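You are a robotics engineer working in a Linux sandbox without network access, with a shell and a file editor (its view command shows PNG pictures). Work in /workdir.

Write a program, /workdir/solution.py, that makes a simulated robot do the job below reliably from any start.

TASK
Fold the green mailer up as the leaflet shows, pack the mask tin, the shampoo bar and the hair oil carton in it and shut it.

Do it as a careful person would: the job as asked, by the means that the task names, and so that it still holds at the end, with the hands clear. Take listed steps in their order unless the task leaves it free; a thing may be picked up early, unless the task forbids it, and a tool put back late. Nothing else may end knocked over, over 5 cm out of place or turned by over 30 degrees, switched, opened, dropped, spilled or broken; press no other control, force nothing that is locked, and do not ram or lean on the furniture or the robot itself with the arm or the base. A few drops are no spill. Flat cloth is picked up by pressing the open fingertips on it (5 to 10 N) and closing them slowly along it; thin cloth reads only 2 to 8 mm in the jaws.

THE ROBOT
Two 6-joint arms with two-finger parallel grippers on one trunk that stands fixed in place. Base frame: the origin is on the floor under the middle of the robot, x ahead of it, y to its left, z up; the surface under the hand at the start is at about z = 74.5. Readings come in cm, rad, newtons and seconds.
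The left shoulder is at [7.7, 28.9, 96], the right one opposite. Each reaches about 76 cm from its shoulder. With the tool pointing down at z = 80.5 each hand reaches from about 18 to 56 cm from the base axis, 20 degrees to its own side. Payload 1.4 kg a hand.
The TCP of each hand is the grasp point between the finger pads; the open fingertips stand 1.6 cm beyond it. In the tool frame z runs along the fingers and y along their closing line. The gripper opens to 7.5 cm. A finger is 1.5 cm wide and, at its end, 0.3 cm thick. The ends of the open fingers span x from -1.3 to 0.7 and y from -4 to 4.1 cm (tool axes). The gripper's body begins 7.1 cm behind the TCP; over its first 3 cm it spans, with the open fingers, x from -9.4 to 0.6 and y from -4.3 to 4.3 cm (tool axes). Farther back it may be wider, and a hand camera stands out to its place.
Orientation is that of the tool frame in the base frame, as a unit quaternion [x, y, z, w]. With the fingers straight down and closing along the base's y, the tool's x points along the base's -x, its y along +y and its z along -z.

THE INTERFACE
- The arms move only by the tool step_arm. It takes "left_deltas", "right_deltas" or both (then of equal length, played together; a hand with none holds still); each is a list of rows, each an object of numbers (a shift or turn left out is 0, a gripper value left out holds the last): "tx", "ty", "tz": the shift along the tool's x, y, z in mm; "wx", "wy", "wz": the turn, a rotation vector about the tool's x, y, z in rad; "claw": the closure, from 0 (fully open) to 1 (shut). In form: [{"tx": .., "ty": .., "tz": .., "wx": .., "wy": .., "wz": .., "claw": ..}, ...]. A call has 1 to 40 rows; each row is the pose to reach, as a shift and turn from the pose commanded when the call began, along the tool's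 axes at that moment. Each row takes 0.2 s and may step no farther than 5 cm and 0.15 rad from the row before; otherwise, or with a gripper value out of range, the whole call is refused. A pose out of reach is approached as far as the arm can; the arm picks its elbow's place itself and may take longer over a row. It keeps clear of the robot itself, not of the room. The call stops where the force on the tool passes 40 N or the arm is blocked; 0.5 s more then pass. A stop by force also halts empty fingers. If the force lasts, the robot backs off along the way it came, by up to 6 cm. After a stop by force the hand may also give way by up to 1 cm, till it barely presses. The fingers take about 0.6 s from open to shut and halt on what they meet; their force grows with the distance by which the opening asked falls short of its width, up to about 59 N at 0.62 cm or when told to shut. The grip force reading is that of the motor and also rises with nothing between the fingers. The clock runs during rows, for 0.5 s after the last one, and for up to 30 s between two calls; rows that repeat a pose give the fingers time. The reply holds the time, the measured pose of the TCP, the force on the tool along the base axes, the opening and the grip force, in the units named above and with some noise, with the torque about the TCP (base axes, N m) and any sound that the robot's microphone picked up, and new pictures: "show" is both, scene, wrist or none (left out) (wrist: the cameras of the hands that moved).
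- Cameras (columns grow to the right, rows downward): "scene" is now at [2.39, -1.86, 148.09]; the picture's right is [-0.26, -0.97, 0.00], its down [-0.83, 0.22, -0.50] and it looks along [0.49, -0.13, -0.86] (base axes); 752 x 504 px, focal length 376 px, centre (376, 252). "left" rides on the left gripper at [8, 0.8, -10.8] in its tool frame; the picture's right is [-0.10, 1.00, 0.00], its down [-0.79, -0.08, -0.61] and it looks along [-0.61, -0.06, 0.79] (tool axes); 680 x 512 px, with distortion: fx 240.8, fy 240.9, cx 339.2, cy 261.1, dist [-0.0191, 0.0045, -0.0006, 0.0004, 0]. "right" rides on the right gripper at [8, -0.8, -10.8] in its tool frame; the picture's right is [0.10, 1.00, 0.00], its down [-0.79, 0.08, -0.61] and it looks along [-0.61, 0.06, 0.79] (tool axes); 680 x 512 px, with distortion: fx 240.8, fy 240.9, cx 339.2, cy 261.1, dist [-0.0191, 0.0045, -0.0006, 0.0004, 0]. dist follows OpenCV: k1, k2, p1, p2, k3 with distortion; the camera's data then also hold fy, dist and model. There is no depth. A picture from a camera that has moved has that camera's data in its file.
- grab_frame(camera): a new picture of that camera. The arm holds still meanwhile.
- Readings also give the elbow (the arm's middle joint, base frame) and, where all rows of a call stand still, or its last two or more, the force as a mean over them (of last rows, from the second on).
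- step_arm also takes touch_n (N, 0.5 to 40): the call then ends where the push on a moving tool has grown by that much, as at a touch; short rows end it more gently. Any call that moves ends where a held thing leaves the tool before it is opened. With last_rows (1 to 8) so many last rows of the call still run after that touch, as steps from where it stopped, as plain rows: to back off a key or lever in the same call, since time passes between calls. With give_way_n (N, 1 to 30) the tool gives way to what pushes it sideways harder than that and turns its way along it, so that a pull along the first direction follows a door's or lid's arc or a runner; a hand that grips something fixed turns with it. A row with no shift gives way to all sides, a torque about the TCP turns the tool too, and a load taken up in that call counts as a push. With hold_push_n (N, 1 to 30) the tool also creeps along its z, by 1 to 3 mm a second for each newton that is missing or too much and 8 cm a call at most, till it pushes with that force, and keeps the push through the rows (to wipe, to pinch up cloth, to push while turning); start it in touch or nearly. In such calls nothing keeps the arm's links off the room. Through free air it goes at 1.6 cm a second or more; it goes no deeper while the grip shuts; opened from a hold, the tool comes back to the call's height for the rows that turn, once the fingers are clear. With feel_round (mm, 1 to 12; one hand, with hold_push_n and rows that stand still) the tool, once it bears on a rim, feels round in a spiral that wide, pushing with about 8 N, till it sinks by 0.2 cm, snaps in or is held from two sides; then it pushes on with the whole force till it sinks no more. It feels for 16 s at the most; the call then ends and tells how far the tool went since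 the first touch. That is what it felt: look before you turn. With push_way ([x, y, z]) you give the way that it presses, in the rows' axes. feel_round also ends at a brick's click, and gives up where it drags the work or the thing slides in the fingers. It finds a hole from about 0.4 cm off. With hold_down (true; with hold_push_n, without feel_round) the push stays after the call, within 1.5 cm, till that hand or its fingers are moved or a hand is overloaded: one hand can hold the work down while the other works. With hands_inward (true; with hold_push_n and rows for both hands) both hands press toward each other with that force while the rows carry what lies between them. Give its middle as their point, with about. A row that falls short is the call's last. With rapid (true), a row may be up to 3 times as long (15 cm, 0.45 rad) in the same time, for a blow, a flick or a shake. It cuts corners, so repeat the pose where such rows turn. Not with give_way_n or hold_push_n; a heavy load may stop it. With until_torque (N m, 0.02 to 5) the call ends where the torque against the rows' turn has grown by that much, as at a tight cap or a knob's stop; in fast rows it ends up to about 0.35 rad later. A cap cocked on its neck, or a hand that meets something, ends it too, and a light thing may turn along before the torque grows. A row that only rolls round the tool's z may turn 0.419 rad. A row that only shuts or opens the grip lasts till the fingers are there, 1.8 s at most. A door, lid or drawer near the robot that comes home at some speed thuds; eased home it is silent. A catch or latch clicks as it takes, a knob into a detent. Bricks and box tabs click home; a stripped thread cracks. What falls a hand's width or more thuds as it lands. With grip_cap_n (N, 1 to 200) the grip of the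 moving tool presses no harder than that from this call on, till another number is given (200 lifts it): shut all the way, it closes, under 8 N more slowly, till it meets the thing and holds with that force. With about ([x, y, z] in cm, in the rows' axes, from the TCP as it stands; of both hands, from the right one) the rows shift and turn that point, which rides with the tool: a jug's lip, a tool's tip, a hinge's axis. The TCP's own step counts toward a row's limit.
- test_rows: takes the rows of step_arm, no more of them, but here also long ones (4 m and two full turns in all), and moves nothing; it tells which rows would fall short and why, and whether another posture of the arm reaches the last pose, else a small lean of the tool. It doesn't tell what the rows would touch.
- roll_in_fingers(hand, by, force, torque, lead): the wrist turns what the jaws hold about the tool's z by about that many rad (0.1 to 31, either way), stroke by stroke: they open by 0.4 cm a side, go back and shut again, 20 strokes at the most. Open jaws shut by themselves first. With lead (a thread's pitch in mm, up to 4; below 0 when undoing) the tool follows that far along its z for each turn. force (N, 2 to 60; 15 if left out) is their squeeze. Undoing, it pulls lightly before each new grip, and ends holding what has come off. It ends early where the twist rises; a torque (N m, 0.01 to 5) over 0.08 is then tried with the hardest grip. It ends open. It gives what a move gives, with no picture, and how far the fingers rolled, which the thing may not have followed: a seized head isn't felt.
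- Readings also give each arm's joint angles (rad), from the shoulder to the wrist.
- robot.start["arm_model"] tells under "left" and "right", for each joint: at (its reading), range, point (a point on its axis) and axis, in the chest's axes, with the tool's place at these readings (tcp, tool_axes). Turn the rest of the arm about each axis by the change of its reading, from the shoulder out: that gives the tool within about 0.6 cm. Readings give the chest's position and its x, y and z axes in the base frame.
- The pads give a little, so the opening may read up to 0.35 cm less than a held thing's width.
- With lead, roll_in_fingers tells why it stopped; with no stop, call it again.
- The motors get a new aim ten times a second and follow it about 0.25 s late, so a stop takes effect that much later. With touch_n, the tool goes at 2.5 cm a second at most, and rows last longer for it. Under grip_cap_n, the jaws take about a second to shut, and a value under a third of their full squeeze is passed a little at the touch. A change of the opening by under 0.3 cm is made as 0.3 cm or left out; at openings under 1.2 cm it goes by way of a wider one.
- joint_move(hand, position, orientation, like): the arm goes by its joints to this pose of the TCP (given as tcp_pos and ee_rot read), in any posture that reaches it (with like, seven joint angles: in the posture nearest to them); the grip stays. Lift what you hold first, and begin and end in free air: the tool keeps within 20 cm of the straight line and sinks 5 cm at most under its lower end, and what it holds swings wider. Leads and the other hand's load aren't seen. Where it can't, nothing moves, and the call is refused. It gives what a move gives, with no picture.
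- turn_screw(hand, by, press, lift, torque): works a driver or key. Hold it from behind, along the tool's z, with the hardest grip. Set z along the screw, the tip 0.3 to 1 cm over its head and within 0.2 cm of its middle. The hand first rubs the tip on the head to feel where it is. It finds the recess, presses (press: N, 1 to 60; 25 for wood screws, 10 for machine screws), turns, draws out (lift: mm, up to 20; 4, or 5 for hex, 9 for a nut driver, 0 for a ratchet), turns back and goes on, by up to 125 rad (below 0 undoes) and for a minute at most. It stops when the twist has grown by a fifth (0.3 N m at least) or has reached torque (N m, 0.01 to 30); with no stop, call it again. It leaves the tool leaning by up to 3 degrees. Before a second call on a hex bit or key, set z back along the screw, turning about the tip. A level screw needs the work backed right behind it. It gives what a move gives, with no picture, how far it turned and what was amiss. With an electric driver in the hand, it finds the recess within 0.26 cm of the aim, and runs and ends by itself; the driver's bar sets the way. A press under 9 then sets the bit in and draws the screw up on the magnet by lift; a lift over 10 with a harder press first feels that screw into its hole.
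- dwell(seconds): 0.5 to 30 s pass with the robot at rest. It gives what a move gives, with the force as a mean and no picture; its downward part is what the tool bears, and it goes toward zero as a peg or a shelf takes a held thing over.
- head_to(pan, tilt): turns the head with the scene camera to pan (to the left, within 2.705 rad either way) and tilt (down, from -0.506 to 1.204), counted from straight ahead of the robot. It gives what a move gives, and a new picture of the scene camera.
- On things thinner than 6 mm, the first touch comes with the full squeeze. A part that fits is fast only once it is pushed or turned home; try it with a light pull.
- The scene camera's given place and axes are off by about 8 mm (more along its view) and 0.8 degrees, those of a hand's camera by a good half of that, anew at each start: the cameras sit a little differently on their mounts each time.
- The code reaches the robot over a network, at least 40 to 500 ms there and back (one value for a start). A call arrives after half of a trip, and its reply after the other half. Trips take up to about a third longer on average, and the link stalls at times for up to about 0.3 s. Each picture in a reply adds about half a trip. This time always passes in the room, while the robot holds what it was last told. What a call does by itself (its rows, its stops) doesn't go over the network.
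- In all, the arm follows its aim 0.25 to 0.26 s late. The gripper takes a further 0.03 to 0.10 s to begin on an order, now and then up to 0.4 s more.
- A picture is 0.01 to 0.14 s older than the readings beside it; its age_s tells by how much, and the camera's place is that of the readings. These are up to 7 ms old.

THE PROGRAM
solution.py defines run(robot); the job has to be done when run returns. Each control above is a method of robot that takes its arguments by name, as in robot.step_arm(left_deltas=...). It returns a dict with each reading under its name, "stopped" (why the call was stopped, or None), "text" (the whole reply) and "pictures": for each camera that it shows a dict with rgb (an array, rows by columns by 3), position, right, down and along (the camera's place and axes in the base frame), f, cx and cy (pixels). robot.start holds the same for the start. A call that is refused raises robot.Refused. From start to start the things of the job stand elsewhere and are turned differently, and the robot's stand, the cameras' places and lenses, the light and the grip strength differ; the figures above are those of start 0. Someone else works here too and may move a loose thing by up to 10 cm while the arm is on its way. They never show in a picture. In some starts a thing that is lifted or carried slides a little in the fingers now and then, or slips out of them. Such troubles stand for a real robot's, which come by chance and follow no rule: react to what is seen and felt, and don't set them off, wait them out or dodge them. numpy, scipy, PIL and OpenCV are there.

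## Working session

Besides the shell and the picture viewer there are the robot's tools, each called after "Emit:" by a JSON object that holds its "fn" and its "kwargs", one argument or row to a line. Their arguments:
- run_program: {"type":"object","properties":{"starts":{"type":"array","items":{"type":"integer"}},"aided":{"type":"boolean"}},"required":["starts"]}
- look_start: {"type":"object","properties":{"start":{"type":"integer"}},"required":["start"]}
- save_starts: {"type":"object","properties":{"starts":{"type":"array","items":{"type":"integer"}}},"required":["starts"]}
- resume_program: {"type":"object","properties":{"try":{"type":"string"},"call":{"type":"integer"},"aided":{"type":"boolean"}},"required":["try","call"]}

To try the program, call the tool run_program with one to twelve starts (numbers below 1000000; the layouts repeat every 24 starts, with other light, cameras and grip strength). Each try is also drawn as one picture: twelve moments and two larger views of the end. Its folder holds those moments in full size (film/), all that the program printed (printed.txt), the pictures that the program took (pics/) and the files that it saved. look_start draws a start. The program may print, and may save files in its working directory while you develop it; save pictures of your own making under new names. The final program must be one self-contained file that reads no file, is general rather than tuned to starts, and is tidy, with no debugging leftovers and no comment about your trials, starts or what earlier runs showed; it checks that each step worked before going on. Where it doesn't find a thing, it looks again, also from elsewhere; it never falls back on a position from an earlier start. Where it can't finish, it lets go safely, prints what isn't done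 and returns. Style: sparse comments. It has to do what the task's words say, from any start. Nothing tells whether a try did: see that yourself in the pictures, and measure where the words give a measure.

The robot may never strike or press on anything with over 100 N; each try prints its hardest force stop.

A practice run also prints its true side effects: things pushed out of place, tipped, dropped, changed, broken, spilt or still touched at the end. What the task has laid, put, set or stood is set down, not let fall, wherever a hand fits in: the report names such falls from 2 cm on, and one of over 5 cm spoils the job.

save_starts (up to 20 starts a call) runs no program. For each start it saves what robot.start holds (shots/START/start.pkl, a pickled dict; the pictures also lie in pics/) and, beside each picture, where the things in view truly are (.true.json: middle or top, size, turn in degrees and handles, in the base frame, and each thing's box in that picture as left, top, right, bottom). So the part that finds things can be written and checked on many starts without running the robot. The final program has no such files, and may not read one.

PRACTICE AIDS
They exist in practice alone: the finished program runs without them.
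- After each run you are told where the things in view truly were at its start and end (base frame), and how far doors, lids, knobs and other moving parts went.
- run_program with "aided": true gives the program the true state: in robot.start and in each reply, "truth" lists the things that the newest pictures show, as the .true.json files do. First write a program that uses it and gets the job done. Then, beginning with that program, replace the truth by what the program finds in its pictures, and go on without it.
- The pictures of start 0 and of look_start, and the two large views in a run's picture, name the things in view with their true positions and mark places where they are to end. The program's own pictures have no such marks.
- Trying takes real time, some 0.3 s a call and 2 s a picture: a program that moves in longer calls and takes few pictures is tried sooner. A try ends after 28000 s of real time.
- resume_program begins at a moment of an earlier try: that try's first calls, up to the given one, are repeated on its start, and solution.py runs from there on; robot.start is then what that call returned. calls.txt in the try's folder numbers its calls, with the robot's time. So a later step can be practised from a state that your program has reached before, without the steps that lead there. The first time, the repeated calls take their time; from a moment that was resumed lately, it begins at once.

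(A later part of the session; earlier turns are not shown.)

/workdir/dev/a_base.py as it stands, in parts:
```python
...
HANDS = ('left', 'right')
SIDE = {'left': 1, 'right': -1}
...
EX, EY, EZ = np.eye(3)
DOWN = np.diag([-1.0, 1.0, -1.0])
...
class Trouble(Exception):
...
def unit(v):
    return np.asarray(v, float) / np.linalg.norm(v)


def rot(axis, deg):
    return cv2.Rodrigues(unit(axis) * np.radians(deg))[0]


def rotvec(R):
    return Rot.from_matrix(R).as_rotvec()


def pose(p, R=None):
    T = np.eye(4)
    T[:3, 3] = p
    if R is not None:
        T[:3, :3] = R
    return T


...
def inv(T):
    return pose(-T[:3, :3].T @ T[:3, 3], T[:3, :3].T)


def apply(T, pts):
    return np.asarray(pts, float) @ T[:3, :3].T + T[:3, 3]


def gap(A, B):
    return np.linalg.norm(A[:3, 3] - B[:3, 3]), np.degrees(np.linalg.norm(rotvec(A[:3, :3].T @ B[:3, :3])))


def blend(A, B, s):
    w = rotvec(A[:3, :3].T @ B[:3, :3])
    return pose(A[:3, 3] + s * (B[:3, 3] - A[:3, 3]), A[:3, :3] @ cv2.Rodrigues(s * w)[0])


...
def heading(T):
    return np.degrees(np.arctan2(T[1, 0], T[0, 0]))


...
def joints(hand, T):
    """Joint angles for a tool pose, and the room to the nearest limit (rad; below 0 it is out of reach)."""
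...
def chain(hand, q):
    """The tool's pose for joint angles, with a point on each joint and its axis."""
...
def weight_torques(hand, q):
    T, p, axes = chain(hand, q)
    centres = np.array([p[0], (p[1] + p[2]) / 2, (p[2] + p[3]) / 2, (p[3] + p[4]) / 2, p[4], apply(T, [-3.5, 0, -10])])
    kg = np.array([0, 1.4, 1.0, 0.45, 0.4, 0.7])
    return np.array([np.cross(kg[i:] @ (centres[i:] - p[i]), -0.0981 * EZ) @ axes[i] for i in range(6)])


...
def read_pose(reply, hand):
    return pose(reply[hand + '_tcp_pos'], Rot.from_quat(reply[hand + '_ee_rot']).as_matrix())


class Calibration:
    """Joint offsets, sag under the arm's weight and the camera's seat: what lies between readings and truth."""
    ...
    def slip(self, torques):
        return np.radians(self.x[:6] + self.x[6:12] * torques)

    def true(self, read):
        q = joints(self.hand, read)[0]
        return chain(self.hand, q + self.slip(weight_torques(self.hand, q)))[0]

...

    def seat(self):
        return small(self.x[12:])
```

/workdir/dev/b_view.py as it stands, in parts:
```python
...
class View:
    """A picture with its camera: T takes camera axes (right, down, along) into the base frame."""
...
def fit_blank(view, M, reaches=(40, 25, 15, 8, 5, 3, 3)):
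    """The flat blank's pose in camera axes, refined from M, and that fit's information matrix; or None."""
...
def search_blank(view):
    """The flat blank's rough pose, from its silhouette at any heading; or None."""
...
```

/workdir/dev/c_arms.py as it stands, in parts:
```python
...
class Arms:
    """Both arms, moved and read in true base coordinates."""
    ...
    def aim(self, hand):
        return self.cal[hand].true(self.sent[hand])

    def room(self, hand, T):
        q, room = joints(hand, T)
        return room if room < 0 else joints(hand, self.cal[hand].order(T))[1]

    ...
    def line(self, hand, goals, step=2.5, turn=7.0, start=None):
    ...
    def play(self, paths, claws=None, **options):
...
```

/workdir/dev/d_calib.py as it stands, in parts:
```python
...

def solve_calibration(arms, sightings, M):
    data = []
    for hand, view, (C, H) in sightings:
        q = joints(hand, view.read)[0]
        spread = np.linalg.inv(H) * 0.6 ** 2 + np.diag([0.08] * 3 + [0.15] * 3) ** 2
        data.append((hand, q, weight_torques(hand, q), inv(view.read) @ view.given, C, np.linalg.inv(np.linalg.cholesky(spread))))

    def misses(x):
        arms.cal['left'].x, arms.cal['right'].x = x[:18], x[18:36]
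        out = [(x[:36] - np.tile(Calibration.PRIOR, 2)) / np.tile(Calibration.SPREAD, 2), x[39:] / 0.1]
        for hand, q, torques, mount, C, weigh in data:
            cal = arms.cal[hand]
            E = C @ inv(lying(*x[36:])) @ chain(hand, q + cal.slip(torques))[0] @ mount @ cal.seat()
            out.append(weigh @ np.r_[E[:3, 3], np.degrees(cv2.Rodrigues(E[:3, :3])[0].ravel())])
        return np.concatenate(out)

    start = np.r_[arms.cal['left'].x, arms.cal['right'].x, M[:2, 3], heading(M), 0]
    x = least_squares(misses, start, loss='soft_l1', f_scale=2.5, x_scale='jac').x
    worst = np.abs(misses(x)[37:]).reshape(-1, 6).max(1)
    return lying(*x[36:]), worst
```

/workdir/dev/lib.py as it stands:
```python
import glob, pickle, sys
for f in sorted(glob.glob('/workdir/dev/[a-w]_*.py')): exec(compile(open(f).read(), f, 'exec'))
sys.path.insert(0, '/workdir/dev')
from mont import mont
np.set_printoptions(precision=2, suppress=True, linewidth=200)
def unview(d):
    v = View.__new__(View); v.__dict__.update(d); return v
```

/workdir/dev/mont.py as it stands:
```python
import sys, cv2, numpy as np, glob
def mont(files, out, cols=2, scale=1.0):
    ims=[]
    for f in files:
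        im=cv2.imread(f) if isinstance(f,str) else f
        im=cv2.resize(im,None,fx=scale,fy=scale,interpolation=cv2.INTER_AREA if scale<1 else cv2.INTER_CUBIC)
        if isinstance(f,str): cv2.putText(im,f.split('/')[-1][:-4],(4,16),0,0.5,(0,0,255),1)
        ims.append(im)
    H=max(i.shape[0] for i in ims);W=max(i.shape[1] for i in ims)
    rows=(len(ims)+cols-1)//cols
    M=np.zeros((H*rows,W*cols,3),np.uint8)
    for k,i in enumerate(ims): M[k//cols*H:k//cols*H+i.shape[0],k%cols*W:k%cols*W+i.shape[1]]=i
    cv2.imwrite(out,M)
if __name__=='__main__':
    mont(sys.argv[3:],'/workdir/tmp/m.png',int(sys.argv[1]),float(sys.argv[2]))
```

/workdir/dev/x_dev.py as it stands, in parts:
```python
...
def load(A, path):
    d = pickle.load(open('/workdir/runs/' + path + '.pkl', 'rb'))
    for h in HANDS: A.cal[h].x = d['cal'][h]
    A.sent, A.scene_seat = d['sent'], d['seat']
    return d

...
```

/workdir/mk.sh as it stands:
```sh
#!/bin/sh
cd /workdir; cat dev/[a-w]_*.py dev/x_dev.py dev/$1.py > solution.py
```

View /workdir/start0/pics/000_scene.png

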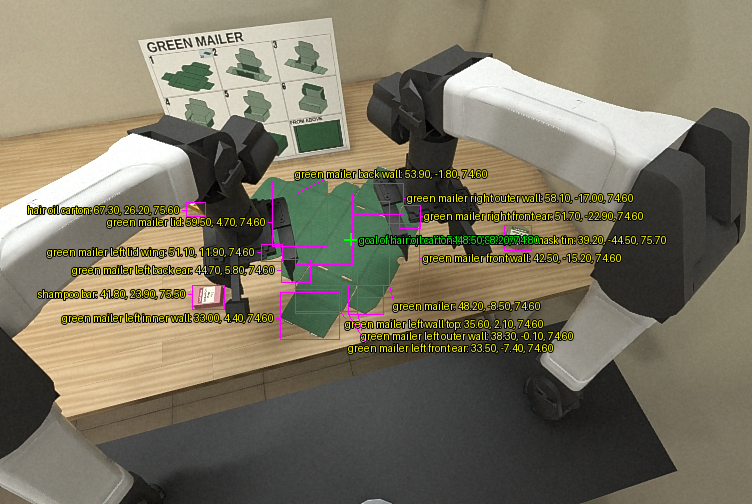

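```bash
cd /workdir && cat > tmp/k.py <<'E'
exec(open('dev/lib.py').read())
TR = pickle.load(open('runs/013_start13/trace.pkl','rb'))
print(TR[0][1].keys())
for h in HANDS:
    X=[];Y=[]
    for sent,r in TR:
        T=read_pose(r,h); q=joints(h,T)[0]; qc=joints(h,sent[h])[0]
        _,p,ax=chain(h,q)
        F=np.array(r[h+'_wrist_force']); Q=np.array(r[h+'_ft_torque'])
        tau=np.array([ax[i]@(np.cross((T[:3,3]-p[i])/100,F)+Q) for i in range(6)])
        X.append(q-qc);Y.append(tau)
        print(h[0], r['t'], np.degrees(q-qc), tau, np.array(r[h+'_joint angles']) if len(X)<2 else '', q if len(X)<2 else '')
    X=np.array(X);Y=np.array(Y)
    print([np.polyfit(X[:,i],Y[:,i],1).round(2) for i in range(6)])
E
python3 tmp/k.py
```

```text
dict_keys(['stopped', 't', 'left_tcp_pos', 'left_ee_rot', 'left_wrist_force', 'left_ft_torque', 'left_width', 'left_grasp_force', 'left_joint angles', 'left_elbow', 'right_tcp_pos', 'right_ee_rot', 'right_wrist_force', 'right_ft_torque', 'right_width', 'right_grasp_force', 'right_joint angles', 'right_elbow', "right joints allow a turn about the tool's z of", 'chest position', 'chest axes', 'head pan, tilt'])
l 77.2 [-0.12  0.18  0.23 -0.36  0.63 -0.12] [ 0.26 -0.02 -0.03 -0.06 -0.1   0.06] [-0.14  0.06  0.    1.88  1.19  1.58 -0.14] [-0.14  0.06  1.88  1.19  1.58 -0.14]
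l 79.0 [-0.12  0.18  0.23 -0.36  0.63 -0.12] [-0.12  0.01 -0.28 -0.32  0.17 -0.04]  
l 82.0 [-0.12  0.18  0.23 -0.36  0.63 -0.12] [ 0.12 -0.04 -0.36 -0.35 -0.04  0.05]  
l 84.1 [-0.12  0.18  0.23 -0.36  0.63 -0.12] [-0.07  0.13 -0.32 -0.47  0.08 -0.  ]  
l 86.5 [-0.12  0.15  0.23 -0.33  0.63 -0.12] [ 0.08 -0.04 -0.4  -0.35 -0.03  0.06]  
l 88.0 [-0.16  0.16  0.22 -0.33  0.63 -0.04] [ 0.1  -0.07 -0.08 -0.   -0.02  0.02]  
l 90.4 [-0.18  0.17  0.21 -0.32  0.51 -0.19] [-0.18  0.1   0.15  0.04  0.13  0.03]  
l 94.6 [-0.17  0.14  0.24 -0.32  0.51 -0.17] [-0.19  0.07 -0.04 -0.13  0.14 -0.  ]  
l 100.5 [-0.17  0.14  0.24 -0.32  0.51 -0.17] [ 0.02 -0.   -0.16 -0.17  0.04  0.01]  
l 102.9 [-0.17  0.14  0.24 -0.32  0.51 -0.17] [0.01 0.06 0.12 0.01 0.01 0.1 ]  
l 107.3 [ 0.25 -0.39 -0.19  0.4  -0.03  0.34] [-0.12 -0.39 -0.04  0.15  0.14 -0.02]  
l 109.0 [ 0.23 -1.48 -0.23  1.64 -0.06  0.34] [ 0.54 -1.69 -0.43  0.35 -0.01  0.02]  
l 110.6 [ 1.14 -1.71  0.05  2.74 -0.36  0.94] [ 1.05 -1.79  0.37  0.94 -0.08  0.16]  
l 111.7 [ 1.37 -1.74 -0.09  3.65 -1.05  1.36] [ 1.33 -2.13 -0.11  0.75 -0.23  0.19]  
l 112.9 [ 1.52 -1.98  0.08  4.3  -1.85  1.51] [ 1.84 -1.58  0.45  0.99 -0.55  0.34]  
l 114.0 [ 1.64 -2.22  0.29  4.88 -2.75  1.64] [ 2.   -2.28  0.45  1.28 -0.57  0.31]  
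l 116.2 [ 0.06  0.03  0.43 -0.07 -0.84  0.18] [ 0.25 -0.2  -0.54 -0.33 -0.13 -0.02]  
l 117.9 [ 0.17  0.76  0.04 -0.16 -0.86  0.31] [ 0.    0.4   0.43  0.17 -0.12  0.04]  
l 120.2 [ 0.28  0.52  0.34 -0.37 -0.56  0.36] [ 0.32  0.06  0.48  0.32 -0.18  0.16]  
l 122.6 [ 0.15  0.46  0.23 -0.17 -0.36  0.28] [ 0.15  0.22 -0.08 -0.17 -0.14  0.05]  
l 124.9 [ 0.2   0.36  0.27 -0.01  0.12  0.43] [ 0.34  0.42  0.06 -0.15 -0.23  0.07]  
l 126.4 [-0.04  0.76 -0.32 -0.07 -0.28  0.07] [ 0.24  0.14 -0.76 -0.71 -0.19 -0.07]  
[array([58.  ,  0.11]), array([51.99, -0.19]), array([24.25, -0.11]), array([15.44, -0.08]), array([10.65, -0.06]), array([8.97, 0.02])]
r 77.2 [ 0.12  0.21 -1.3   0.89  0.12 -0.1 ] [-0.24 -0.36 -0.16  0.09  0.07 -0.04] [0.56 0.81 0.   1.52 0.76 1.55 0.56] [0.56 0.81 1.52 0.76 1.55 0.57]
r 79.0 [ 0.08 -1.88 -0.87  2.55  0.12 -0.13] [-0.09 -2.83 -0.74  0.76 -0.27 -0.03]  
r 82.0 [-0.42 -1.73 -0.28  4.65 -0.4  -0.85] [-0.02 -1.2   1.08  1.92 -0.15 -0.24]  
r 84.1 [-0.7  -1.69 -1.1   1.12  0.14 -0.14] [-0.72 -3.34 -3.22 -1.69  0.04  0.06]  
r 86.5 [ 0.22 -1.35 -1.15  4.9  -0.85 -1.37] [-0.1  -2.53 -1.17  0.16 -0.21 -0.17]  
r 88.0 [ 0.35 -1.48 -0.67  4.13 -1.19 -0.4 ] [-0.13 -2.42 -1.48 -0.23 -0.31  0.01]  
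r 90.4 [ 0.    0.54 -0.02  0.45 -1.06 -0.27] [-0.19 -1.25 -2.63 -2.27 -0.07  0.28]  
r 94.6 [ 0.12  0.62 -0.11 -0.64  0.12  0.17] [ 0.09 -0.29 -0.89 -0.59 -0.09  0.05]  
r 100.5 [ 0.05 -0.38  0.55 -0.55  0.27  0.2 ] [ 0.86  0.53  1.92  1.36 -0.36  0.3 ]  
r 102.9 [-0.55 -4.18 -0.33  3.85 -2.07  0.63] [-0.9  -4.57 -1.35  0.61 -0.6   0.23]  
r 107.3 [-0.53 -4.14 -0.43  3.93 -2.1   0.55] [-0.93 -4.54 -1.43  0.55 -0.53  0.23]  
r 109.0 [-0.54 -4.11 -0.47  3.94 -2.1   0.54] [-0.94 -4.7  -1.28  0.71 -0.58  0.25]  
r 110.6 [-0.53 -4.09 -0.51  3.95 -2.1   0.55] [-0.95 -4.61 -1.49  0.52 -0.55  0.22]  
r 111.7 [-0.53 -4.09 -0.51  3.95 -2.1   0.55] [-0.32 -4.65 -1.43  0.61 -0.75  0.24]  
r 112.9 [-0.54 -4.07 -0.55  3.98 -2.1   0.54] [-0.66 -4.   -0.94  0.74 -0.54  0.24]  
r 114.0 [-0.55 -4.05 -0.58  4.03 -2.14  0.42] [-0.89 -4.63 -1.34  0.64 -0.55  0.22]  
r 116.2 [-0.56 -4.12 -0.43  3.89 -2.28  0.46] [-0.65 -4.49 -1.29  0.66 -0.68  0.28]  
r 117.9 [-0.56 -4.12 -0.43  3.89 -2.28  0.46] [-1.05 -4.62 -1.6   0.45 -0.47  0.19]  
r 120.2 [-0.56 -4.18 -0.27  3.66 -2.32  0.51] [-0.88 -4.9  -1.68  0.46 -0.61  0.18]  
r 122.6 [-0.55 -4.17 -0.28  3.65 -2.32  0.53] [-0.77 -4.69 -1.34  0.66 -0.63  0.22]  
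r 124.9 [-0.55 -4.16 -0.32  3.68 -2.32  0.52] [-1.46 -4.94 -1.63  0.52 -0.44  0.21]  
r 126.4 [-0.55 -4.16 -0.32  3.68 -2.32  0.52] [-0.8  -5.03 -1.6   0.56 -0.69  0.2 ]  
[array([66.1 , -0.15]), array([53.73, -0.78]), array([52.75, -0.73]), array([14.97, -0.47]), array([11.89, -0.11]), array([13.67,  0.1 ])]
```

```bash
cd /workdir && cat > dev/e1.py <<'E'

def run(robot):
    A = Arms(robot)
    A.play({h: A.line(h, [pose([30, 34 * SIDE[h], 95], DOWN)]) for h in HANDS}, {h: 1 for h in HANDS})
    rng = np.random.default_rng(1)
    for k in range(14):
        G = {}
        for h in HANDS:
            s = SIDE[h]
            while True:
                T = pose([rng.uniform(32, 55), s * rng.uniform(18, 30), rng.uniform(84, 94)], rot(EZ, -s * rng.uniform(-40, 110)) @ rot(EY, rng.uniform(-45, 15)) @ rot(EX, rng.uniform(-30, 30)) @ DOWN)
                if min(A.room(h, P) for P in A.line(h, [T])) > 0.2: break
            G[h] = T
        A.play({h: A.line(h, [G[h]]) for h in HANDS})
        Q = {h: joints(h, G[h])[0] for h in HANDS}
        for amp, n in ((2.5, 6), (0, 6), (-2.5, 3), (0, 3), (-0.5, 1), (0, 1)):
            P = {}
            for h in HANDS:
                B = chain(h, Q[h] + np.radians(amp) * np.array([1, 1, -1, 1, 1, 1]))[0]
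                P[h] = [blend(A.aim(h), B, (i + 1) / n) for i in range(n)]
            A.play(P)
        A.play({h: [A.aim(h)] * 10 for h in HANDS})
E
./mk.sh e1
```

```text
(no output)
```

Emit:
{"fn": "run_program", "kwargs": {
  "starts": [13,2],
  "aided": true
}}

```text
start 13: the program ran to its end; ended at 205 s after 113 calls; force stops 0; side effects: none; picture: runs/014_start13/film.png
truly, at the start (base frame, cm): green mailer middle [38.9, -7.1, 74.6], turned -90.0 degrees; mask tin middle [38.2, -43.1, 75.7], turned 57.0 degrees; green mailer inside top [39.3, -7.1, 74.8], turned -90.0 degrees; shampoo bar middle [55.9, 18.4, 75.5], turned -15.0 degrees; hair oil carton middle [60.5, 10.7, 75.6], turned 95.0 degrees; green mailer right front ear middle [30.2, -19.0, 74.6], turned to -0.0 degrees (shut 90.0, open 0.0); green mailer right outer wall middle [38.8, -20.1, 74.6], turned to -0.0 degrees (shut 90.0, open 0.0); green mailer front wall middle [30.1, -7.0, 74.6], turned to 0.0 degrees (shut 90.0, open 0.0); green mailer right wall top middle [38.8, -23.6, 74.6], turned to 0.0 degrees (shut 90.0, open 0.0); green mailer right inner wall middle [38.7, -27.0, 74.6], turned to 0.0 degrees (shut 90.0, open 0.0); green mailer right back ear middle [47.5, -19.2, 74.6], turned to 0.0 degrees (shut 90.0, open 0.0); green mailer back wall middle [47.7, -7.2, 74.6], turned to -0.0 degrees (shut 90.0, open 0.0); green mailer left front ear middle [30.4, 5.0, 74.6], turned to -0.0 degrees (shut 90.0, open 0.0); green mailer left outer wall middle [39.0, 5.9, 74.6], turned to -0.0 degrees (shut 90.0, open 0.0); green mailer right lid wing middle [56.3, -18.3, 74.6], turned to 0.0 degrees (shut 90.0, open 0.0); green mailer left wall top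 middle [39.1, 9.4, 74.6], turned to 0.0 degrees (shut 90.0, open 0.0)
truly, at the end (base frame, cm): green mailer middle [38.9, -7.1, 74.6], turned -90.0 degrees; mask tin middle [38.2, -43.1, 75.7], turned 57.0 degrees; green mailer inside top [39.3, -7.1, 74.8], turned -90.0 degrees; shampoo bar middle [55.9, 18.4, 75.5], turned -15.0 degrees; hair oil carton middle [60.5, 10.7, 75.6], turned 95.0 degrees; green mailer left inner wall middle [39.1, 12.8, 74.6], turned to 0.0 degrees (shut 90.0, open 0.0); green mailer right outer wall middle [38.8, -20.1, 74.6], turned to -0.0 degrees (shut 90.0, open 0.0); green mailer right wall top middle [38.8, -23.6, 74.6], turned to 0.0 degrees (shut 90.0, open 0.0); green mailer left wall top middle [39.1, 9.4, 74.6], turned to 0.0 degrees (shut 90.0, open 0.0); green mailer right inner wall middle [38.7, -27.0, 74.6], turned to 0.0 degrees (shut 90.0, open 0.0); green mailer right back ear middle [47.5, -19.2, 74.6], turned to 0.0 degrees (shut 90.0, open 0.0); green mailer right front ear middle [30.2, -19.0, 74.6], turned to -0.0 degrees (shut 90.0, open 0.0); green mailer left outer wall middle [39.0, 5.9, 74.6], turned to -0.0 degrees (shut 90.0, open 0.0); green mailer left front ear middle [30.4, 5.0, 74.6], turned to -0.0 degrees (shut 90.0, open 0.0); green mailer back wall middle [47.7, -7.2, 74.6], turned to -0.0 degrees (shut 90.0, open 0.0); green mailer front wall middle [30.1, -7.0, 74.6], turned to 0.0 degrees (shut 90.0, open 0.0)
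truly, parts that move: green mailer right front ear turns from 90 (shut) to 0 (open) degrees: -0 at the start, -0 to -0 on the way, -0 at the end; green mailer right outer wall turns from 90 (shut) to 0 (open) degrees: -0 at the start, -0 to -0 on the way, -0 at the end; green mailer front wall turns from 90 (shut) to 0 (open) degrees: 0 at the start, 0 to 0 on the way, 0 at the end; green mailer right wall top turns from 90 (shut) to 0 (open) degrees: 0 at the start, 0 to 0 on the way, 0 at the end; green mailer right inner wall turns from 90 (shut) to 0 (open) degrees: 0 at the start, 0 to 0 on the way, 0 at the end; green mailer right back ear turns from 90 (shut) to 0 (open) degrees: 0 at the start, 0 to 0 on the way, 0 at the end; green mailer back wall turns from 90 (shut) to 0 (open) degrees: -0 at the start, -0 to -0 on the way, -0 at the end; green mailer left front ear turns from 90 (shut) to 0 (open) degrees: -0 at the start, -0 to -0 on the way, -0 at the end

start 2: the program ran to its end; ended at 196 s after 113 calls; force stops 0; side effects: none; picture: runs/014_start2/film.png
truly, at the start (base frame, cm): green mailer middle [40.9, 1.0, 74.6], turned -97.0 degrees; mask tin middle [43.0, -30.6, 75.7], turned 51.0 degrees; green mailer inside top [41.3, 0.9, 74.8], turned -97.0 degrees; shampoo bar middle [54.7, 24.4, 75.5], turned -137.0 degrees; hair oil carton middle [68.3, 25.6, 75.6], turned 74.0 degrees; green mailer right front ear middle [30.9, -9.9, 74.6], turned to -0.0 degrees (shut 90.0, open 0.0); green mailer right outer wall middle [39.4, -11.9, 74.6], turned to -0.0 degrees (shut 90.0, open 0.0); green mailer right wall top middle [39.0, -15.4, 74.6], turned to 0.0 degrees (shut 90.0, open 0.0); green mailer right inner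 wall middle [38.6, -18.8, 74.6], turned to 0.0 degrees (shut 90.0, open 0.0); green mailer front wall middle [32.2, 2.0, 74.6], turned to 0.0 degrees (shut 90.0, open 0.0); green mailer right back ear middle [48.1, -11.9, 74.6], turned to 0.0 degrees (shut 90.0, open 0.0); green mailer back wall middle [49.6, 0.0, 74.6], turned to -0.0 degrees (shut 90.0, open 0.0); green mailer right lid wing middle [57.0, -12.0, 74.6], turned to 0.0 degrees (shut 90.0, open 0.0); green mailer left front ear middle [33.7, 13.9, 74.6], turned to -0.0 degrees (shut 90.0, open 0.0); green mailer left outer wall middle [42.4, 13.9, 74.6], turned to -0.0 degrees (shut 90.0, open 0.0); green mailer lid middle [58.2, -1.0, 74.6], turned to -0.0 degrees (shut 90.0, open 0.0)
truly, at the end (base frame, cm): green mailer middle [40.9, 1.0, 74.6], turned -97.0 degrees; mask tin middle [43.0, -30.6, 75.7], turned 51.0 degrees; green mailer inside top [41.3, 0.9, 74.8], turned -97.0 degrees; shampoo bar middle [54.7, 24.4, 75.5], turned -137.0 degrees; hair oil carton middle [68.3, 25.6, 75.6], turned 74.0 degrees; green mailer left inner wall middle [43.2, 20.8, 74.6], turned to 0.0 degrees (shut 90.0, open 0.0); green mailer left front ear middle [33.7, 13.9, 74.6], turned to -0.0 degrees (shut 90.0, open 0.0); green mailer left wall top middle [42.8, 17.4, 74.6], turned to 0.0 degrees (shut 90.0, open 0.0); green mailer left outer wall middle [42.4, 13.9, 74.6], turned to -0.0 degrees (shut 90.0, open 0.0); green mailer right inner wall middle [38.6, -18.8, 74.6], turned to 0.0 degrees (shut 90.0, open 0.0); green mailer right wall top middle [39.0, -15.4, 74.6], turned to 0.0 degrees (shut 90.0, open 0.0); green mailer right outer wall middle [39.4, -11.9, 74.6], turned to -0.0 degrees (shut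 90.0, open 0.0); green mailer right back ear middle [48.1, -11.9, 74.6], turned to 0.0 degrees (shut 90.0, open 0.0); green mailer right front ear middle [30.9, -9.9, 74.6], turned to -0.0 degrees (shut 90.0, open 0.0); green mailer left back ear middle [50.9, 11.9, 74.6], turned to 0.0 degrees (shut 90.0, open 0.0); green mailer front wall middle [32.2, 2.0, 74.6], turned to 0.0 degrees (shut 90.0, open 0.0)
truly, parts that move: green mailer right front ear turns from 90 (shut) to 0 (open) degrees: -0 at the start, -0 to -0 on the way, -0 at the end; green mailer right outer wall turns from 90 (shut) to 0 (open) degrees: -0 at the start, -0 to -0 on the way, -0 at the end; green mailer right wall top turns from 90 (shut) to 0 (open) degrees: 0 at the start, 0 to 0 on the way, 0 at the end; green mailer right inner wall turns from 90 (shut) to 0 (open) degrees: 0 at the start, 0 to 0 on the way, 0 at the end; green mailer front wall turns from 90 (shut) to 0 (open) degrees: 0 at the start, 0 to 0 on the way, 0 at the end; green mailer right back ear turns from 90 (shut) to 0 (open) degrees: 0 at the start, 0 to 0 on the way, 0 at the end; green mailer back wall turns from 90 (shut) to 0 (open) degrees: -0 at the start, -0 to -0 on the way, -0 at the end; green mailer right lid wing turns from 90 (shut) to 0 (open) degrees: 0 at the start, 0 to 0 on the way, 0 at the end
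```

```bash
cd /workdir && cat > tmp/k.py <<'E'
exec(open('dev/lib.py').read())
for run in ('014_start13','014_start2'):
  TR = pickle.load(open(f'runs/{run}/trace.pkl','rb'))[1:]
  for h in HANDS:
    D=np.array([np.degrees(joints(h,read_pose(r,h))[0]-joints(h,s[h])[0]) for s,r in TR]).reshape(14,8,6)*np.array([1,1,-1,1,1,1])
    G=np.array([weight_torques(h,joints(h,s[h])[0]) for s,r in TR]).reshape(14,8,6)[:,0]
    print(run,h)
    for k,n in enumerate(('arrive','+slow','-slow','-fast','+fast','-.5','+.5','wait')):
        print('  ',n.ljust(7),D[:,k].mean(0),D[:,k].std(0))
    half=(D[:,2]+D[:,3]-D[:,1]-D[:,4])/4; mid=(D[:,2]+D[:,3]+D[:,1]+D[:,4])/4
    print('   half~|G|',[np.polyfit(abs(G[:,i]),half[:,i],1).round(2) for i in (1,2,3,4)])
    print('   mid~G',[np.polyfit(G[:,i],mid[:,i],1).round(2) for i in (1,2,3,4)], G.mean(0), G.std(0))
E
python3 tmp/k.py
```

```text
014_start13 left
   arrive  [-0.09  0.02  0.16  0.16 -0.08  0.01] [0.21 0.37 0.4  0.44 0.34 0.31]
   +slow   [-0.17 -0.25 -0.28 -0.3  -0.36 -0.3 ] [0.11 0.27 0.23 0.18 0.12 0.14]
   -slow   [0.19 0.46 0.16 0.3  0.32 0.28] [0.09 0.25 0.33 0.23 0.11 0.13]
   -fast   [0.17 0.39 0.03 0.15 0.33 0.2 ] [0.1  0.19 0.26 0.23 0.18 0.14]
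   +fast   [-0.19 -0.23 -0.22 -0.2  -0.35 -0.27] [0.11 0.14 0.22 0.21 0.17 0.23]
   -.5     [0.07 0.18 0.14 0.16 0.04 0.11] [0.1  0.14 0.16 0.15 0.11 0.13]
   +.5     [-0.13 -0.2  -0.25 -0.13 -0.25 -0.2 ] [0.11 0.14 0.18 0.24 0.16 0.16]
   wait    [-0.17 -0.21 -0.27 -0.15 -0.28 -0.23] [0.1  0.15 0.24 0.26 0.15 0.15]
   half~|G| [array([0.04, 0.02]), array([ 0.15, -0.6 ]), array([0.13, 0.19]), array([0.34, 0.3 ])]
   mid~G [array([-0.02,  0.22]), array([-0.06,  0.25]), array([ 0.07, -0.04]), array([ 0.08, -0.02])] [0.   8.07 5.09 0.33 0.03 0.  ] [0.   2.04 0.4  0.27 0.13 0.01]
014_start13 right
   arrive  [-0.05 -0.09  0.12  0.17 -0.05 -0.1 ] [0.21 0.42 0.44 0.49 0.25 0.34]
   +slow   [-0.13 -0.29 -0.18 -0.28 -0.35 -0.19] [0.09 0.14 0.17 0.2  0.15 0.21]
   -slow   [0.23 0.56 0.39 0.44 0.34 0.22] [0.1  0.24 0.25 0.22 0.13 0.16]
   -fast   [0.19 0.55 0.44 0.52 0.34 0.21] [0.13 0.23 0.26 0.24 0.17 0.14]
   +fast   [-0.11 -0.26 -0.22 -0.29 -0.31 -0.1 ] [0.15 0.12 0.28 0.23 0.13 0.17]
   -.5     [0.13 0.18 0.21 0.16 0.13 0.19] [0.13 0.12 0.21 0.17 0.11 0.13]
   +.5     [-0.07 -0.15 -0.09 -0.07 -0.18 -0.07] [0.11 0.19 0.3  0.3  0.1  0.13]
   wait    [-0.07 -0.16 -0.08 -0.1  -0.19 -0.07] [0.09 0.19 0.31 0.29 0.11 0.13]
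   half~|G| [array([0.04, 0.14]), array([ 0.12, -0.29]), array([0.05, 0.37]), array([-0.36,  0.38])]
   mid~G [array([ 0.04, -0.13]), array([ 0.14, -0.58]), array([-0.11,  0.12]), array([0.04, 0.  ])] [ 0.    7.72  4.96  0.21  0.02 -0.  ] [0.   2.04 0.28 0.29 0.16 0.02]
014_start2 left
   arrive  [ 0.02 -0.13 -0.18 -0.17  0.07  0.04] [0.21 0.34 0.36 0.42 0.33 0.27]
   +slow   [-0.11 -0.44 -0.46 -0.39 -0.3  -0.23] [0.1  0.18 0.22 0.23 0.11 0.17]
   -slow   [0.21 0.37 0.09 0.19 0.32 0.19] [0.11 0.13 0.19 0.23 0.14 0.17]
   -fast   [0.2  0.3  0.   0.12 0.39 0.16] [0.08 0.19 0.23 0.24 0.12 0.17]
   +fast   [-0.14 -0.53 -0.53 -0.42 -0.27 -0.25] [0.07 0.18 0.24 0.19 0.12 0.13]
   -.5     [ 0.14 -0.03 -0.07 -0.07  0.17  0.08] [0.13 0.17 0.28 0.26 0.13 0.2 ]
   +.5     [-0.09 -0.37 -0.43 -0.26 -0.12 -0.19] [0.09 0.16 0.28 0.22 0.17 0.14]
   wait    [-0.09 -0.36 -0.34 -0.24 -0.11 -0.18] [0.08 0.12 0.13 0.17 0.16 0.13]
   half~|G| [array([0.04, 0.06]), array([-0.01,  0.3 ]), array([-0.4 ,  0.43]), array([-0.16,  0.34])]
   mid~G [array([-0.  , -0.07]), array([-0.07,  0.14]), array([-0.02, -0.12]), array([0.1 , 0.03])] [0.   8.07 5.09 0.33 0.03 0.  ] [0.   2.04 0.4  0.27 0.13 0.01]
014_start2 right
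   arrive  [-0.01 -0.11 -0.03 -0.03 -0.08 -0.08] [0.2  0.41 0.36 0.38 0.24 0.21]
   +slow   [-0.14 -0.24 -0.16 -0.26 -0.3  -0.23] [0.09 0.13 0.2  0.2  0.14 0.17]
   -slow   [0.18 0.41 0.23 0.32 0.26 0.19] [0.11 0.11 0.2  0.18 0.12 0.11]
   -fast   [0.18 0.32 0.18 0.31 0.27 0.18] [0.12 0.21 0.19 0.16 0.15 0.16]
   +fast   [-0.13 -0.33 -0.29 -0.35 -0.31 -0.24] [0.08 0.11 0.2  0.17 0.16 0.18]
   -.5     [0.12 0.17 0.27 0.17 0.13 0.1 ] [0.06 0.13 0.16 0.17 0.15 0.11]
   +.5     [-0.14 -0.19 -0.13 -0.16 -0.18 -0.21] [0.07 0.12 0.16 0.19 0.12 0.11]
   wait    [-0.11 -0.22 -0.15 -0.21 -0.17 -0.18] [0.06 0.13 0.18 0.19 0.12 0.11]
   half~|G| [array([0.03, 0.09]), array([-0.03,  0.34]), array([0.03, 0.3 ]), array([-0.26,  0.32])]
   mid~G [array([ 0.01, -0.07]), array([ 0.08, -0.41]), array([0.02, 0.  ]), array([-0.02, -0.02])] [ 0.    7.72  4.96  0.21  0.02 -0.  ] [0.   2.04 0.28 0.29 0.16 0.02]
```

```bash
cd /workdir
python3 - <<'E'
s=open('/workdir/dev/a_base.py').read()
old=s[s.index("    def true(self, read):"):s.index("    def seat(self):")]
s=s.replace(old,"")
open('/workdir/dev/a_base.py','w').write(s)
E
cat > dev/c_arms.py <<'E'


# ---------------------------------------------------------------- moving

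STIFFNESS = np.array([80, 80, 80, 10, 10, 10.0])
FRICTION = np.radians([0.16, 0.37, 0.24, 0.29, 0.32, 0.21])
TIP = 1.65


def tool(tip, z, x, finger=0.0):
    """The tool pose with fingers along z and camera toward x that puts a fingertip (at y = finger) on a point."""
    z = unit(z)
    x = unit(x - z * np.dot(x, z))
    R = np.column_stack([x, np.cross(z, x), z])
    return pose(tip - R @ [0, finger, TIP], R)


def lever(hand, q, point):
    """Joint torques (N m) for each newton of a force at a point given in tool axes."""
    T, p, axes = chain(hand, q)
    return np.cross(axes, apply(T, point) - p) / 100


class Aim:
    """A true tool pose, with the opening and the force that the tool is to exert at a point of its own."""

    def __init__(self, T, width=None, push=(0, 0, 0), point=(0, 0, TIP)):
        self.T, self.width, self.push, self.point = T, width, np.array(push, float), np.array(point, float)

    def toward(self, other, s):
        width = self.width if other.width is None else self.width + s * (other.width - self.width)
        return Aim(blend(self.T, other.T, s), width, self.push + s * (other.push - self.push), other.point if other.push.any() else self.point)

    def but(self, **changes):
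        return Aim(**{**vars(self), **changes})


class Arm:
    """One arm: what was asked of it, and the soft joints between an order and the true pose."""

    def __init__(self, hand, reply):
        self.hand, self.cal, self.reply = hand, Calibration(hand), reply
        self.sent = read_pose(reply, hand)
        self.slack, self.trim = np.zeros(6), np.zeros(6)
        self.aim = Aim(self.at(), 7.5)

    def read(self):
        return joints(self.hand, read_pose(self.reply, self.hand))[0]

    def strain(self):
        return STIFFNESS * (self.read() - joints(self.hand, self.sent)[0] + self.slack + self.trim)

    def true_joints(self):
        q = self.read()
        return q + self.cal.slip(weight_torques(self.hand, q) + self.strain())

    def at(self):
        return chain(self.hand, self.true_joints())[0]

    def width(self):
        return self.reply[self.hand + '_width']

    def exerts(self):
        weigh = 1 / (STIFFNESS * FRICTION)
        return np.linalg.lstsq(lever(self.hand, self.read(), self.aim.point) * weigh[:, None], -self.strain() * weigh, rcond=None)[0]

    def motors(self, aim):
        q, room = joints(self.hand, aim.T)
        load = -lever(self.hand, q, aim.point) @ aim.push
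        return q - self.cal.slip(weight_torques(self.hand, q) + load) - load / STIFFNESS, room

    def room(self, aim):
        q, room = self.motors(aim)
        return room if room < 0 else min(room, joints(self.hand, chain(self.hand, q)[0])[1])

    def way(self, aims, step):
        rows, last = [], self.aim
        for aim in aims:
            aim = aim if isinstance(aim, Aim) else Aim(aim)
            d, a = gap(*(chain(self.hand, self.motors(x)[0])[0] for x in (last, aim)))
            squeeze = 0 if aim.width is None else abs(aim.width - last.width)
            n = int(np.ceil(max(d / step, a / min(6.5, 4 * step), squeeze / (2 * step), 1)))
            rows += [last.toward(aim, (k + 1) / n) for k in range(n)]
            last = rows[-1]
        return rows

    def orders(self, rows):
        before, out = joints(self.hand, self.aim.T)[0], []
        for row in rows:
            if self.room(row) < -0.01:
                raise Trouble(f'a move is out of the {self.hand} arm\'s reach')
        for row in rows:
            q = joints(self.hand, row.T)[0]
            self.slack = np.clip(self.slack + 2 * (q - before), -FRICTION, FRICTION)
            self.trim = self.trim * np.exp(-np.abs(q - before).max() / 0.3)
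            out.append(chain(self.hand, self.motors(row)[0] + self.slack + self.trim)[0])
            before = q
        return out


class Rig:
    """The robot, moved and read in true base coordinates."""

    def __init__(self, robot):
        self.robot, self.arm = robot, {h: Arm(h, robot.start) for h in HANDS}
        self.scene_seat = np.eye(4)
        self.note(robot.start)

    def note(self, reply):
        self.reply = self.arm['left'].reply = self.arm['right'].reply = reply

    def look(self, camera):
        view = View(self.robot.grab_frame(camera=camera)['pictures'][camera])
        if camera == 'scene':
            view.T = view.given @ self.scene_seat
        else:
            arm = self.arm[camera]
            view.read = read_pose(self.reply, camera)
            view.T = arm.at() @ inv(view.read) @ view.given @ arm.cal.seat()
        return view

    def move(self, step=2.5, **aims):
        """Takes one or both arms through their aims; False if the robot stopped short."""
        ways = {h: self.arm[h].way(a if isinstance(a, list) else [a], step) for h, a in aims.items()}
        orders = {h: self.arm[h].orders(way) for h, way in ways.items()}
        n = max(map(len, ways.values()))
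        for first in range(0, n, 40):
            rows = {h: [] for h in ways}
            for h, way in ways.items():
                arm = self.arm[h]
                for k in np.minimum(np.arange(first, min(n, first + 40)), len(way) - 1):
                    D = inv(arm.sent) @ orders[h][k]
                    values = np.r_[D[:3, 3] * 10, rotvec(D[:3, :3]), np.clip(1 - way[k].width / 7.5, 0, 1)]
                    rows[h].append(dict(zip(('tx', 'ty', 'tz', 'wx', 'wy', 'wz', 'claw'), values.tolist())))
                arm.sent, arm.aim = orders[h][k], way[k]
            self.note(self.robot.step_arm(**{h + '_deltas': r for h, r in rows.items()}))
            if self.reply['stopped'] or 'out of reach' in self.reply['text']:
                log('STOP', self.reply['stopped'], [l for l in self.reply['text'].split('\n') if 'reach' in l])
                for h in ways:
                    arm = self.arm[h]
                    arm.sent = read_pose(self.reply, h)
                    arm.aim = Aim(arm.at(), arm.aim.width)
                return False
        return True

    def go(self, hand, *aims, step=2.5):
        return self.move(step, **{hand: list(aims)})

    def settle(self, *hands, within=0.08):
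        """Works off what the joints' friction has left of the way, in free air."""
        for _ in range(3):
            off = [h for h in hands if np.linalg.norm(apply(self.arm[h].at(), [0, 0, TIP]) - apply(self.arm[h].aim.T, [0, 0, TIP])) > within]
            if not off:
                return
            for h in off:
                arm = self.arm[h]
                miss = np.clip(joints(h, arm.aim.T)[0] - arm.true_joints(), -0.02, 0.02)
                arm.trim += 0.8 * miss
                arm.slack = np.clip(arm.slack + 2 * miss, -FRICTION, FRICTION)
            self.move(**{h: self.arm[h].aim for h in off})
E
python3 - <<'E'
s=open('/workdir/dev/d_calib.py').read()
s=s.replace("def solve_calibration(arms, sightings, M):","def solve_calibration(cals, sightings, M):").replace("arms.cal[","cals[")
open('/workdir/dev/d_calib.py','w').write(s)
E
cat > dev/x_dev.py <<'E'

import pickle
np.set_printoptions(precision=2, suppress=True, linewidth=200)
LOG = open('log.txt', 'w')
def log(*a):
    print(*a, file=LOG, flush=True)

def report(A, hand, tag='', M=np.eye(4)):
    arm = A.arm[hand]
    D, C = inv(M) @ arm.at(), inv(M) @ arm.aim.T
    p = apply(C, arm.aim.point)
    log(tag, hand[0], 't', A.reply['t'], 'aim', p, 'err', apply(D, arm.aim.point) - p, 'rot', np.degrees(rotvec(D[:3, :3] @ C[:3, :3].T)).round(1),
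        'F', (arm.exerts() @ M[:3, :3]).round(1), 'w', arm.width(), A.reply['stopped'] or '', [l for l in A.reply['text'].split('\n') if 'sound' in l or 'hear' in l] or '')

def short(n):
    return ''.join(w[0] for w in n.split()[2:]).upper() if n != 'green mailer lid' else 'lid'

def truth(A, tag='', cam='scene'):
    r = A.robot.grab_frame(camera=cam)
    T = r.get('truth') or []
    m = [t for t in T if t['name'] == 'green mailer']
    d = {short(t['name']): round(t['now']) for t in T if 'now' in t}
    log('   ', tag, *[(*t['centre'], t['yaw'], t['tilt']) for t in m], ' '.join(f'{k}={v}' for k, v in sorted(d.items()) if v))
    return d

def quick_calibrate(A, n=9):
    A.note(A.robot.head_to(pan=0, tilt=1.05))
    A.move(**{h: Aim(pose([30, 34 * SIDE[h], 95], DOWN), 0) for h in HANDS})
    sv = A.look('scene')
    M = search_blank(sv); Cs = fit_blank(sv, M, (8, 5, 3, 3))[0]
    rng = np.random.default_rng(0); S = []
    for h in HANDS:
        s = SIDE[h]; k = 0; arm = A.arm[h]
        while k < n:
            T = pose([rng.uniform(34, 52), M[1, 3] + s * rng.uniform(-6, 16), rng.uniform(82, 90)], rot(EZ, -s * rng.uniform(-40, 110)) @ rot(EY, rng.uniform(-45, 15)) @ rot(EX, rng.uniform(-30, 30)) @ DOWN)
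            if min(arm.room(P) for P in arm.way([T], 2.5)) < 0.1: continue
            A.go(h, T); v = A.look(h); f = fit_blank(v, M)
            if f: S.append((h, v, f)); k += 1
            else: log('no fit')
        A.go(h, pose([36, 20 * s, 92], DOWN), pose([30, 34 * s, 95], DOWN))
    M, worst = solve_calibration({h: A.arm[h].cal for h in HANDS}, S, M)
    for arm in A.arm.values(): arm.aim = Aim(arm.at(), arm.aim.width)
    A.scene_seat = inv(sv.given) @ M @ inv(Cs)
    log('calib', M[:3, 3], heading(M), worst, '\n', A.arm['left'].cal.x, '\n', A.arm['right'].cal.x)
    return M

NCALL = [0]
def save(A, name, **more):
    arms = {h: dict(x=a.cal.x, sent=a.sent, slack=a.slack, trim=a.trim, aim=vars(a.aim)) for h, a in A.arm.items()}
    pickle.dump(dict(arms=arms, seat=A.scene_seat, t=A.reply['t'], **more), open(name + '.pkl', 'wb'))
    log('saved', name, 't', A.reply['t'])

def load(A, path):
    d = pickle.load(open('/workdir/runs/' + path + '.pkl', 'rb'))
    for h, a in A.arm.items():
        if 'arms' in d:
            s = d['arms'][h]
            a.cal.x, a.sent, a.slack, a.trim, a.aim = s['x'], s['sent'], s['slack'], s['trim'], Aim(**s['aim'])
        else:
            a.cal.x, a.sent = d['cal'][h], d['sent'][h]
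            a.aim = Aim(a.at(), a.width())
    A.scene_seat = d['seat']
    return d

def lean(az, tilt):
    return rot(EZ, az) @ np.array([np.sin(np.radians(tilt)), 0, -np.cos(np.radians(tilt))])

def sind(a): return np.sin(np.radians(a))
def cosd(a): return np.cos(np.radians(a))
E
cat > dev/e1.py <<'E'

def run(robot):
    A = Rig(robot)
    M = load(A, '013_start13/moved')['M']; R = M[:3, :3]
    H = lambda z, f=0: Aim(M @ tool(np.array([1, 3.5, z]), lean(200, 35), -EZ), 3.5, [0, 0, -f])
    A.go('right', H(12), H(1)); report(A, 'right', 'above', M); A.settle('right'); report(A, 'right', 'settled', M)
    A.go('right', H(0, 3), step=0.5); report(A, 'right', 'touch', M)
    A.go('right', H(0, 12), step=0.5); report(A, 'right', 'hold', M)
    def P(r, th, tilt, fin, dz=0, f=0, down=0):
        p = np.array([-3, -5.65 - r * cosd(th), r * sind(th) + dz])
        T = tool(p, lean(90, tilt), -EX, fin)
        if T[2, 1] > 0: fin = -fin; T = tool(p, lean(90, tilt), -EX, fin)
        return Aim(M @ T, 2 * abs(fin), R @ [0, f * cosd(th), -f * sind(th) - down], [0, fin, TIP])
    tilt = 15
    A.go('left', P(7.2, 0, tilt, 1.5, 10), P(7.2, 0, tilt, 1.5, .6)); report(A, 'left', 'above', M); A.settle('left'); report(A, 'left', 'settled', M); truth(A, '', 'left')
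    for dz, dn in ((0, 0), (-.2, 0), (-.2, 1), (-.2, 2), (-.2, 4), (-.2, 1)):
        A.go('left', P(7.2, 0, tilt, 1.5, dz, 0, dn), step=0.3); report(A, 'left', f'down {dn}', M)
    truth(A, '', 'left')
    for r, f in ((6.8, 1), (6.3, 1), (6.3, 2.5), (6.3, 4)):
        A.go('left', P(r, 0, tilt, 1.5, -.2, f, 1), step=0.3); report(A, 'left', f'push {r}', M)
    truth(A, '', 'left')
    for th in (5, 10, 20, 30, 45, 60):
        A.go('left', P(6.3, th, tilt, 1.5, 0, 4), step=0.25); report(A, 'left', '', M); truth(A, f'up {th}', 'left')
    A.go('left', P(9, 60, tilt, 1.5)); T = truth(A, 'off', 'left')
    save(A, 'front', M=M)
E
./mk.sh e1
```

```text
(no output)
```

Emit:
{"fn": "resume_program", "kwargs": {
  "try": "013_start13",
  "call": 55,
  "aided": true
}}

```text
start 13: the program ran to its end; ended at 143 s after 37 calls; force stops 0; side effects: mailer is still touched; picture: runs/015_start13/film.png
truly, at the start (base frame, cm): green mailer middle [38.9, -7.1, 74.6], turned -90.0 degrees; mask tin middle [38.2, -43.1, 75.7], turned 57.0 degrees; green mailer inside top [39.3, -7.1, 74.8], turned -90.0 degrees; shampoo bar middle [55.9, 18.4, 75.5], turned -15.0 degrees; hair oil carton middle [60.5, 10.7, 75.6], turned 95.0 degrees; green mailer right front ear middle [30.2, -19.0, 74.6], turned to -0.0 degrees (shut 90.0, open 0.0); green mailer right outer wall middle [38.8, -20.1, 74.6], turned to -0.0 degrees (shut 90.0, open 0.0); green mailer front wall middle [30.1, -7.0, 74.6], turned to 0.0 degrees (shut 90.0, open 0.0); green mailer right wall top middle [38.8, -23.6, 74.6], turned to 0.0 degrees (shut 90.0, open 0.0); green mailer right inner wall middle [38.7, -27.0, 74.6], turned to 0.0 degrees (shut 90.0, open 0.0); green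 mailer right back ear middle [47.5, -19.2, 74.6], turned to 0.0 degrees (shut 90.0, open 0.0); green mailer back wall middle [47.7, -7.2, 74.6], turned to -0.0 degrees (shut 90.0, open 0.0); green mailer left front ear middle [30.4, 5.0, 74.6], turned to -0.0 degrees (shut 90.0, open 0.0); green mailer left outer wall middle [39.0, 5.9, 74.6], turned to -0.0 degrees (shut 90.0, open 0.0); green mailer right lid wing middle [56.3, -18.3, 74.6], turned to 0.0 degrees (shut 90.0, open 0.0); green mailer left wall top middle [39.1, 9.4, 74.6], turned to 0.0 degrees (shut 90.0, open 0.0)
truly, at the end (base frame, cm): green mailer middle [41.2, -3.1, 74.6], turned -93.0 degrees; green mailer inside top [41.6, -3.2, 74.8], turned -93.0 degrees; shampoo bar middle [55.9, 18.4, 75.5], turned -15.0 degrees; hair oil carton middle [60.6, 11.1, 75.6], turned 90.0 degrees; green mailer back wall middle [50.0, -3.6, 74.6], turned to 0.0 degrees (shut 90.0, open 0.0); green mailer front wall middle [32.4, -2.6, 74.7], turned to 0.6 degrees (shut 90.0, open 0.0); green mailer right back ear middle [49.1, -15.6, 74.7], turned to 0.3 degrees (shut 90.0, open 0.0); green mailer right outer wall middle [40.4, -16.1, 74.7], turned to 0.0 degrees (shut 90.0, open 0.0); green mailer left front ear middle [33.2, 9.3, 74.7], turned to 0.0 degrees (shut 90.0, open 0.0); green mailer lid middle [58.6, -4.1, 74.7], turned to -0.0 degrees (shut 90.0, open 0.0); green mailer right wall top middle [40.2, -19.6, 74.7], turned to -0.0 degrees (shut 90.0, open 0.0); green mailer left back ear middle [50.5, 8.3, 74.7], turned to 0.0 degrees (shut 90.0, open 0.0); green mailer left outer wall middle [41.9, 9.8, 74.7], turned to 0.0 degrees (shut 90.0, open 0.0); green mailer right front ear middle [31.8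, -14.6, 74.7], turned to -0.0 degrees (shut 90.0, open 0.0); green mailer right lid wing middle [58.0, -15.2, 74.7], turned to 0.2 degrees (shut 90.0, open 0.0); green mailer right inner wall middle [40.0, -23.0, 74.7], turned to -0.0 degrees (shut 90.0, open 0.0)
truly, parts that move: green mailer right front ear turns from 90 (shut) to 0 (open) degrees: -0 at the start, -0 to -0 on the way, -0 at the end; green mailer right outer wall turns from 90 (shut) to 0 (open) degrees: -0 at the start, -0 to 0.1 on the way, 0 at the end; green mailer front wall turns from 90 (shut) to 0 (open) degrees: 0 at the start, 0 to 3.5 on the way, 0.6 at the end; green mailer right wall top turns from 90 (shut) to 0 (open) degrees: 0 at the start, 0 to 0 on the way, -0 at the end; green mailer right inner wall turns from 90 (shut) to 0 (open) degrees: 0 at the start, 0 to 0 on the way, -0 at the end; green mailer right back ear turns from 90 (shut) to 0 (open) degrees: 0 at the start, 0 to 0.3 on the way, 0.3 at the end; green mailer back wall turns from 90 (shut) to 0 (open) degrees: -0 at the start, -0 to 0.1 on the way, 0 at the end; green mailer left front ear turns from 90 (shut) to 0 (open) degrees: -0 at the start, -0 to -0 on the way, 0 at the end
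```

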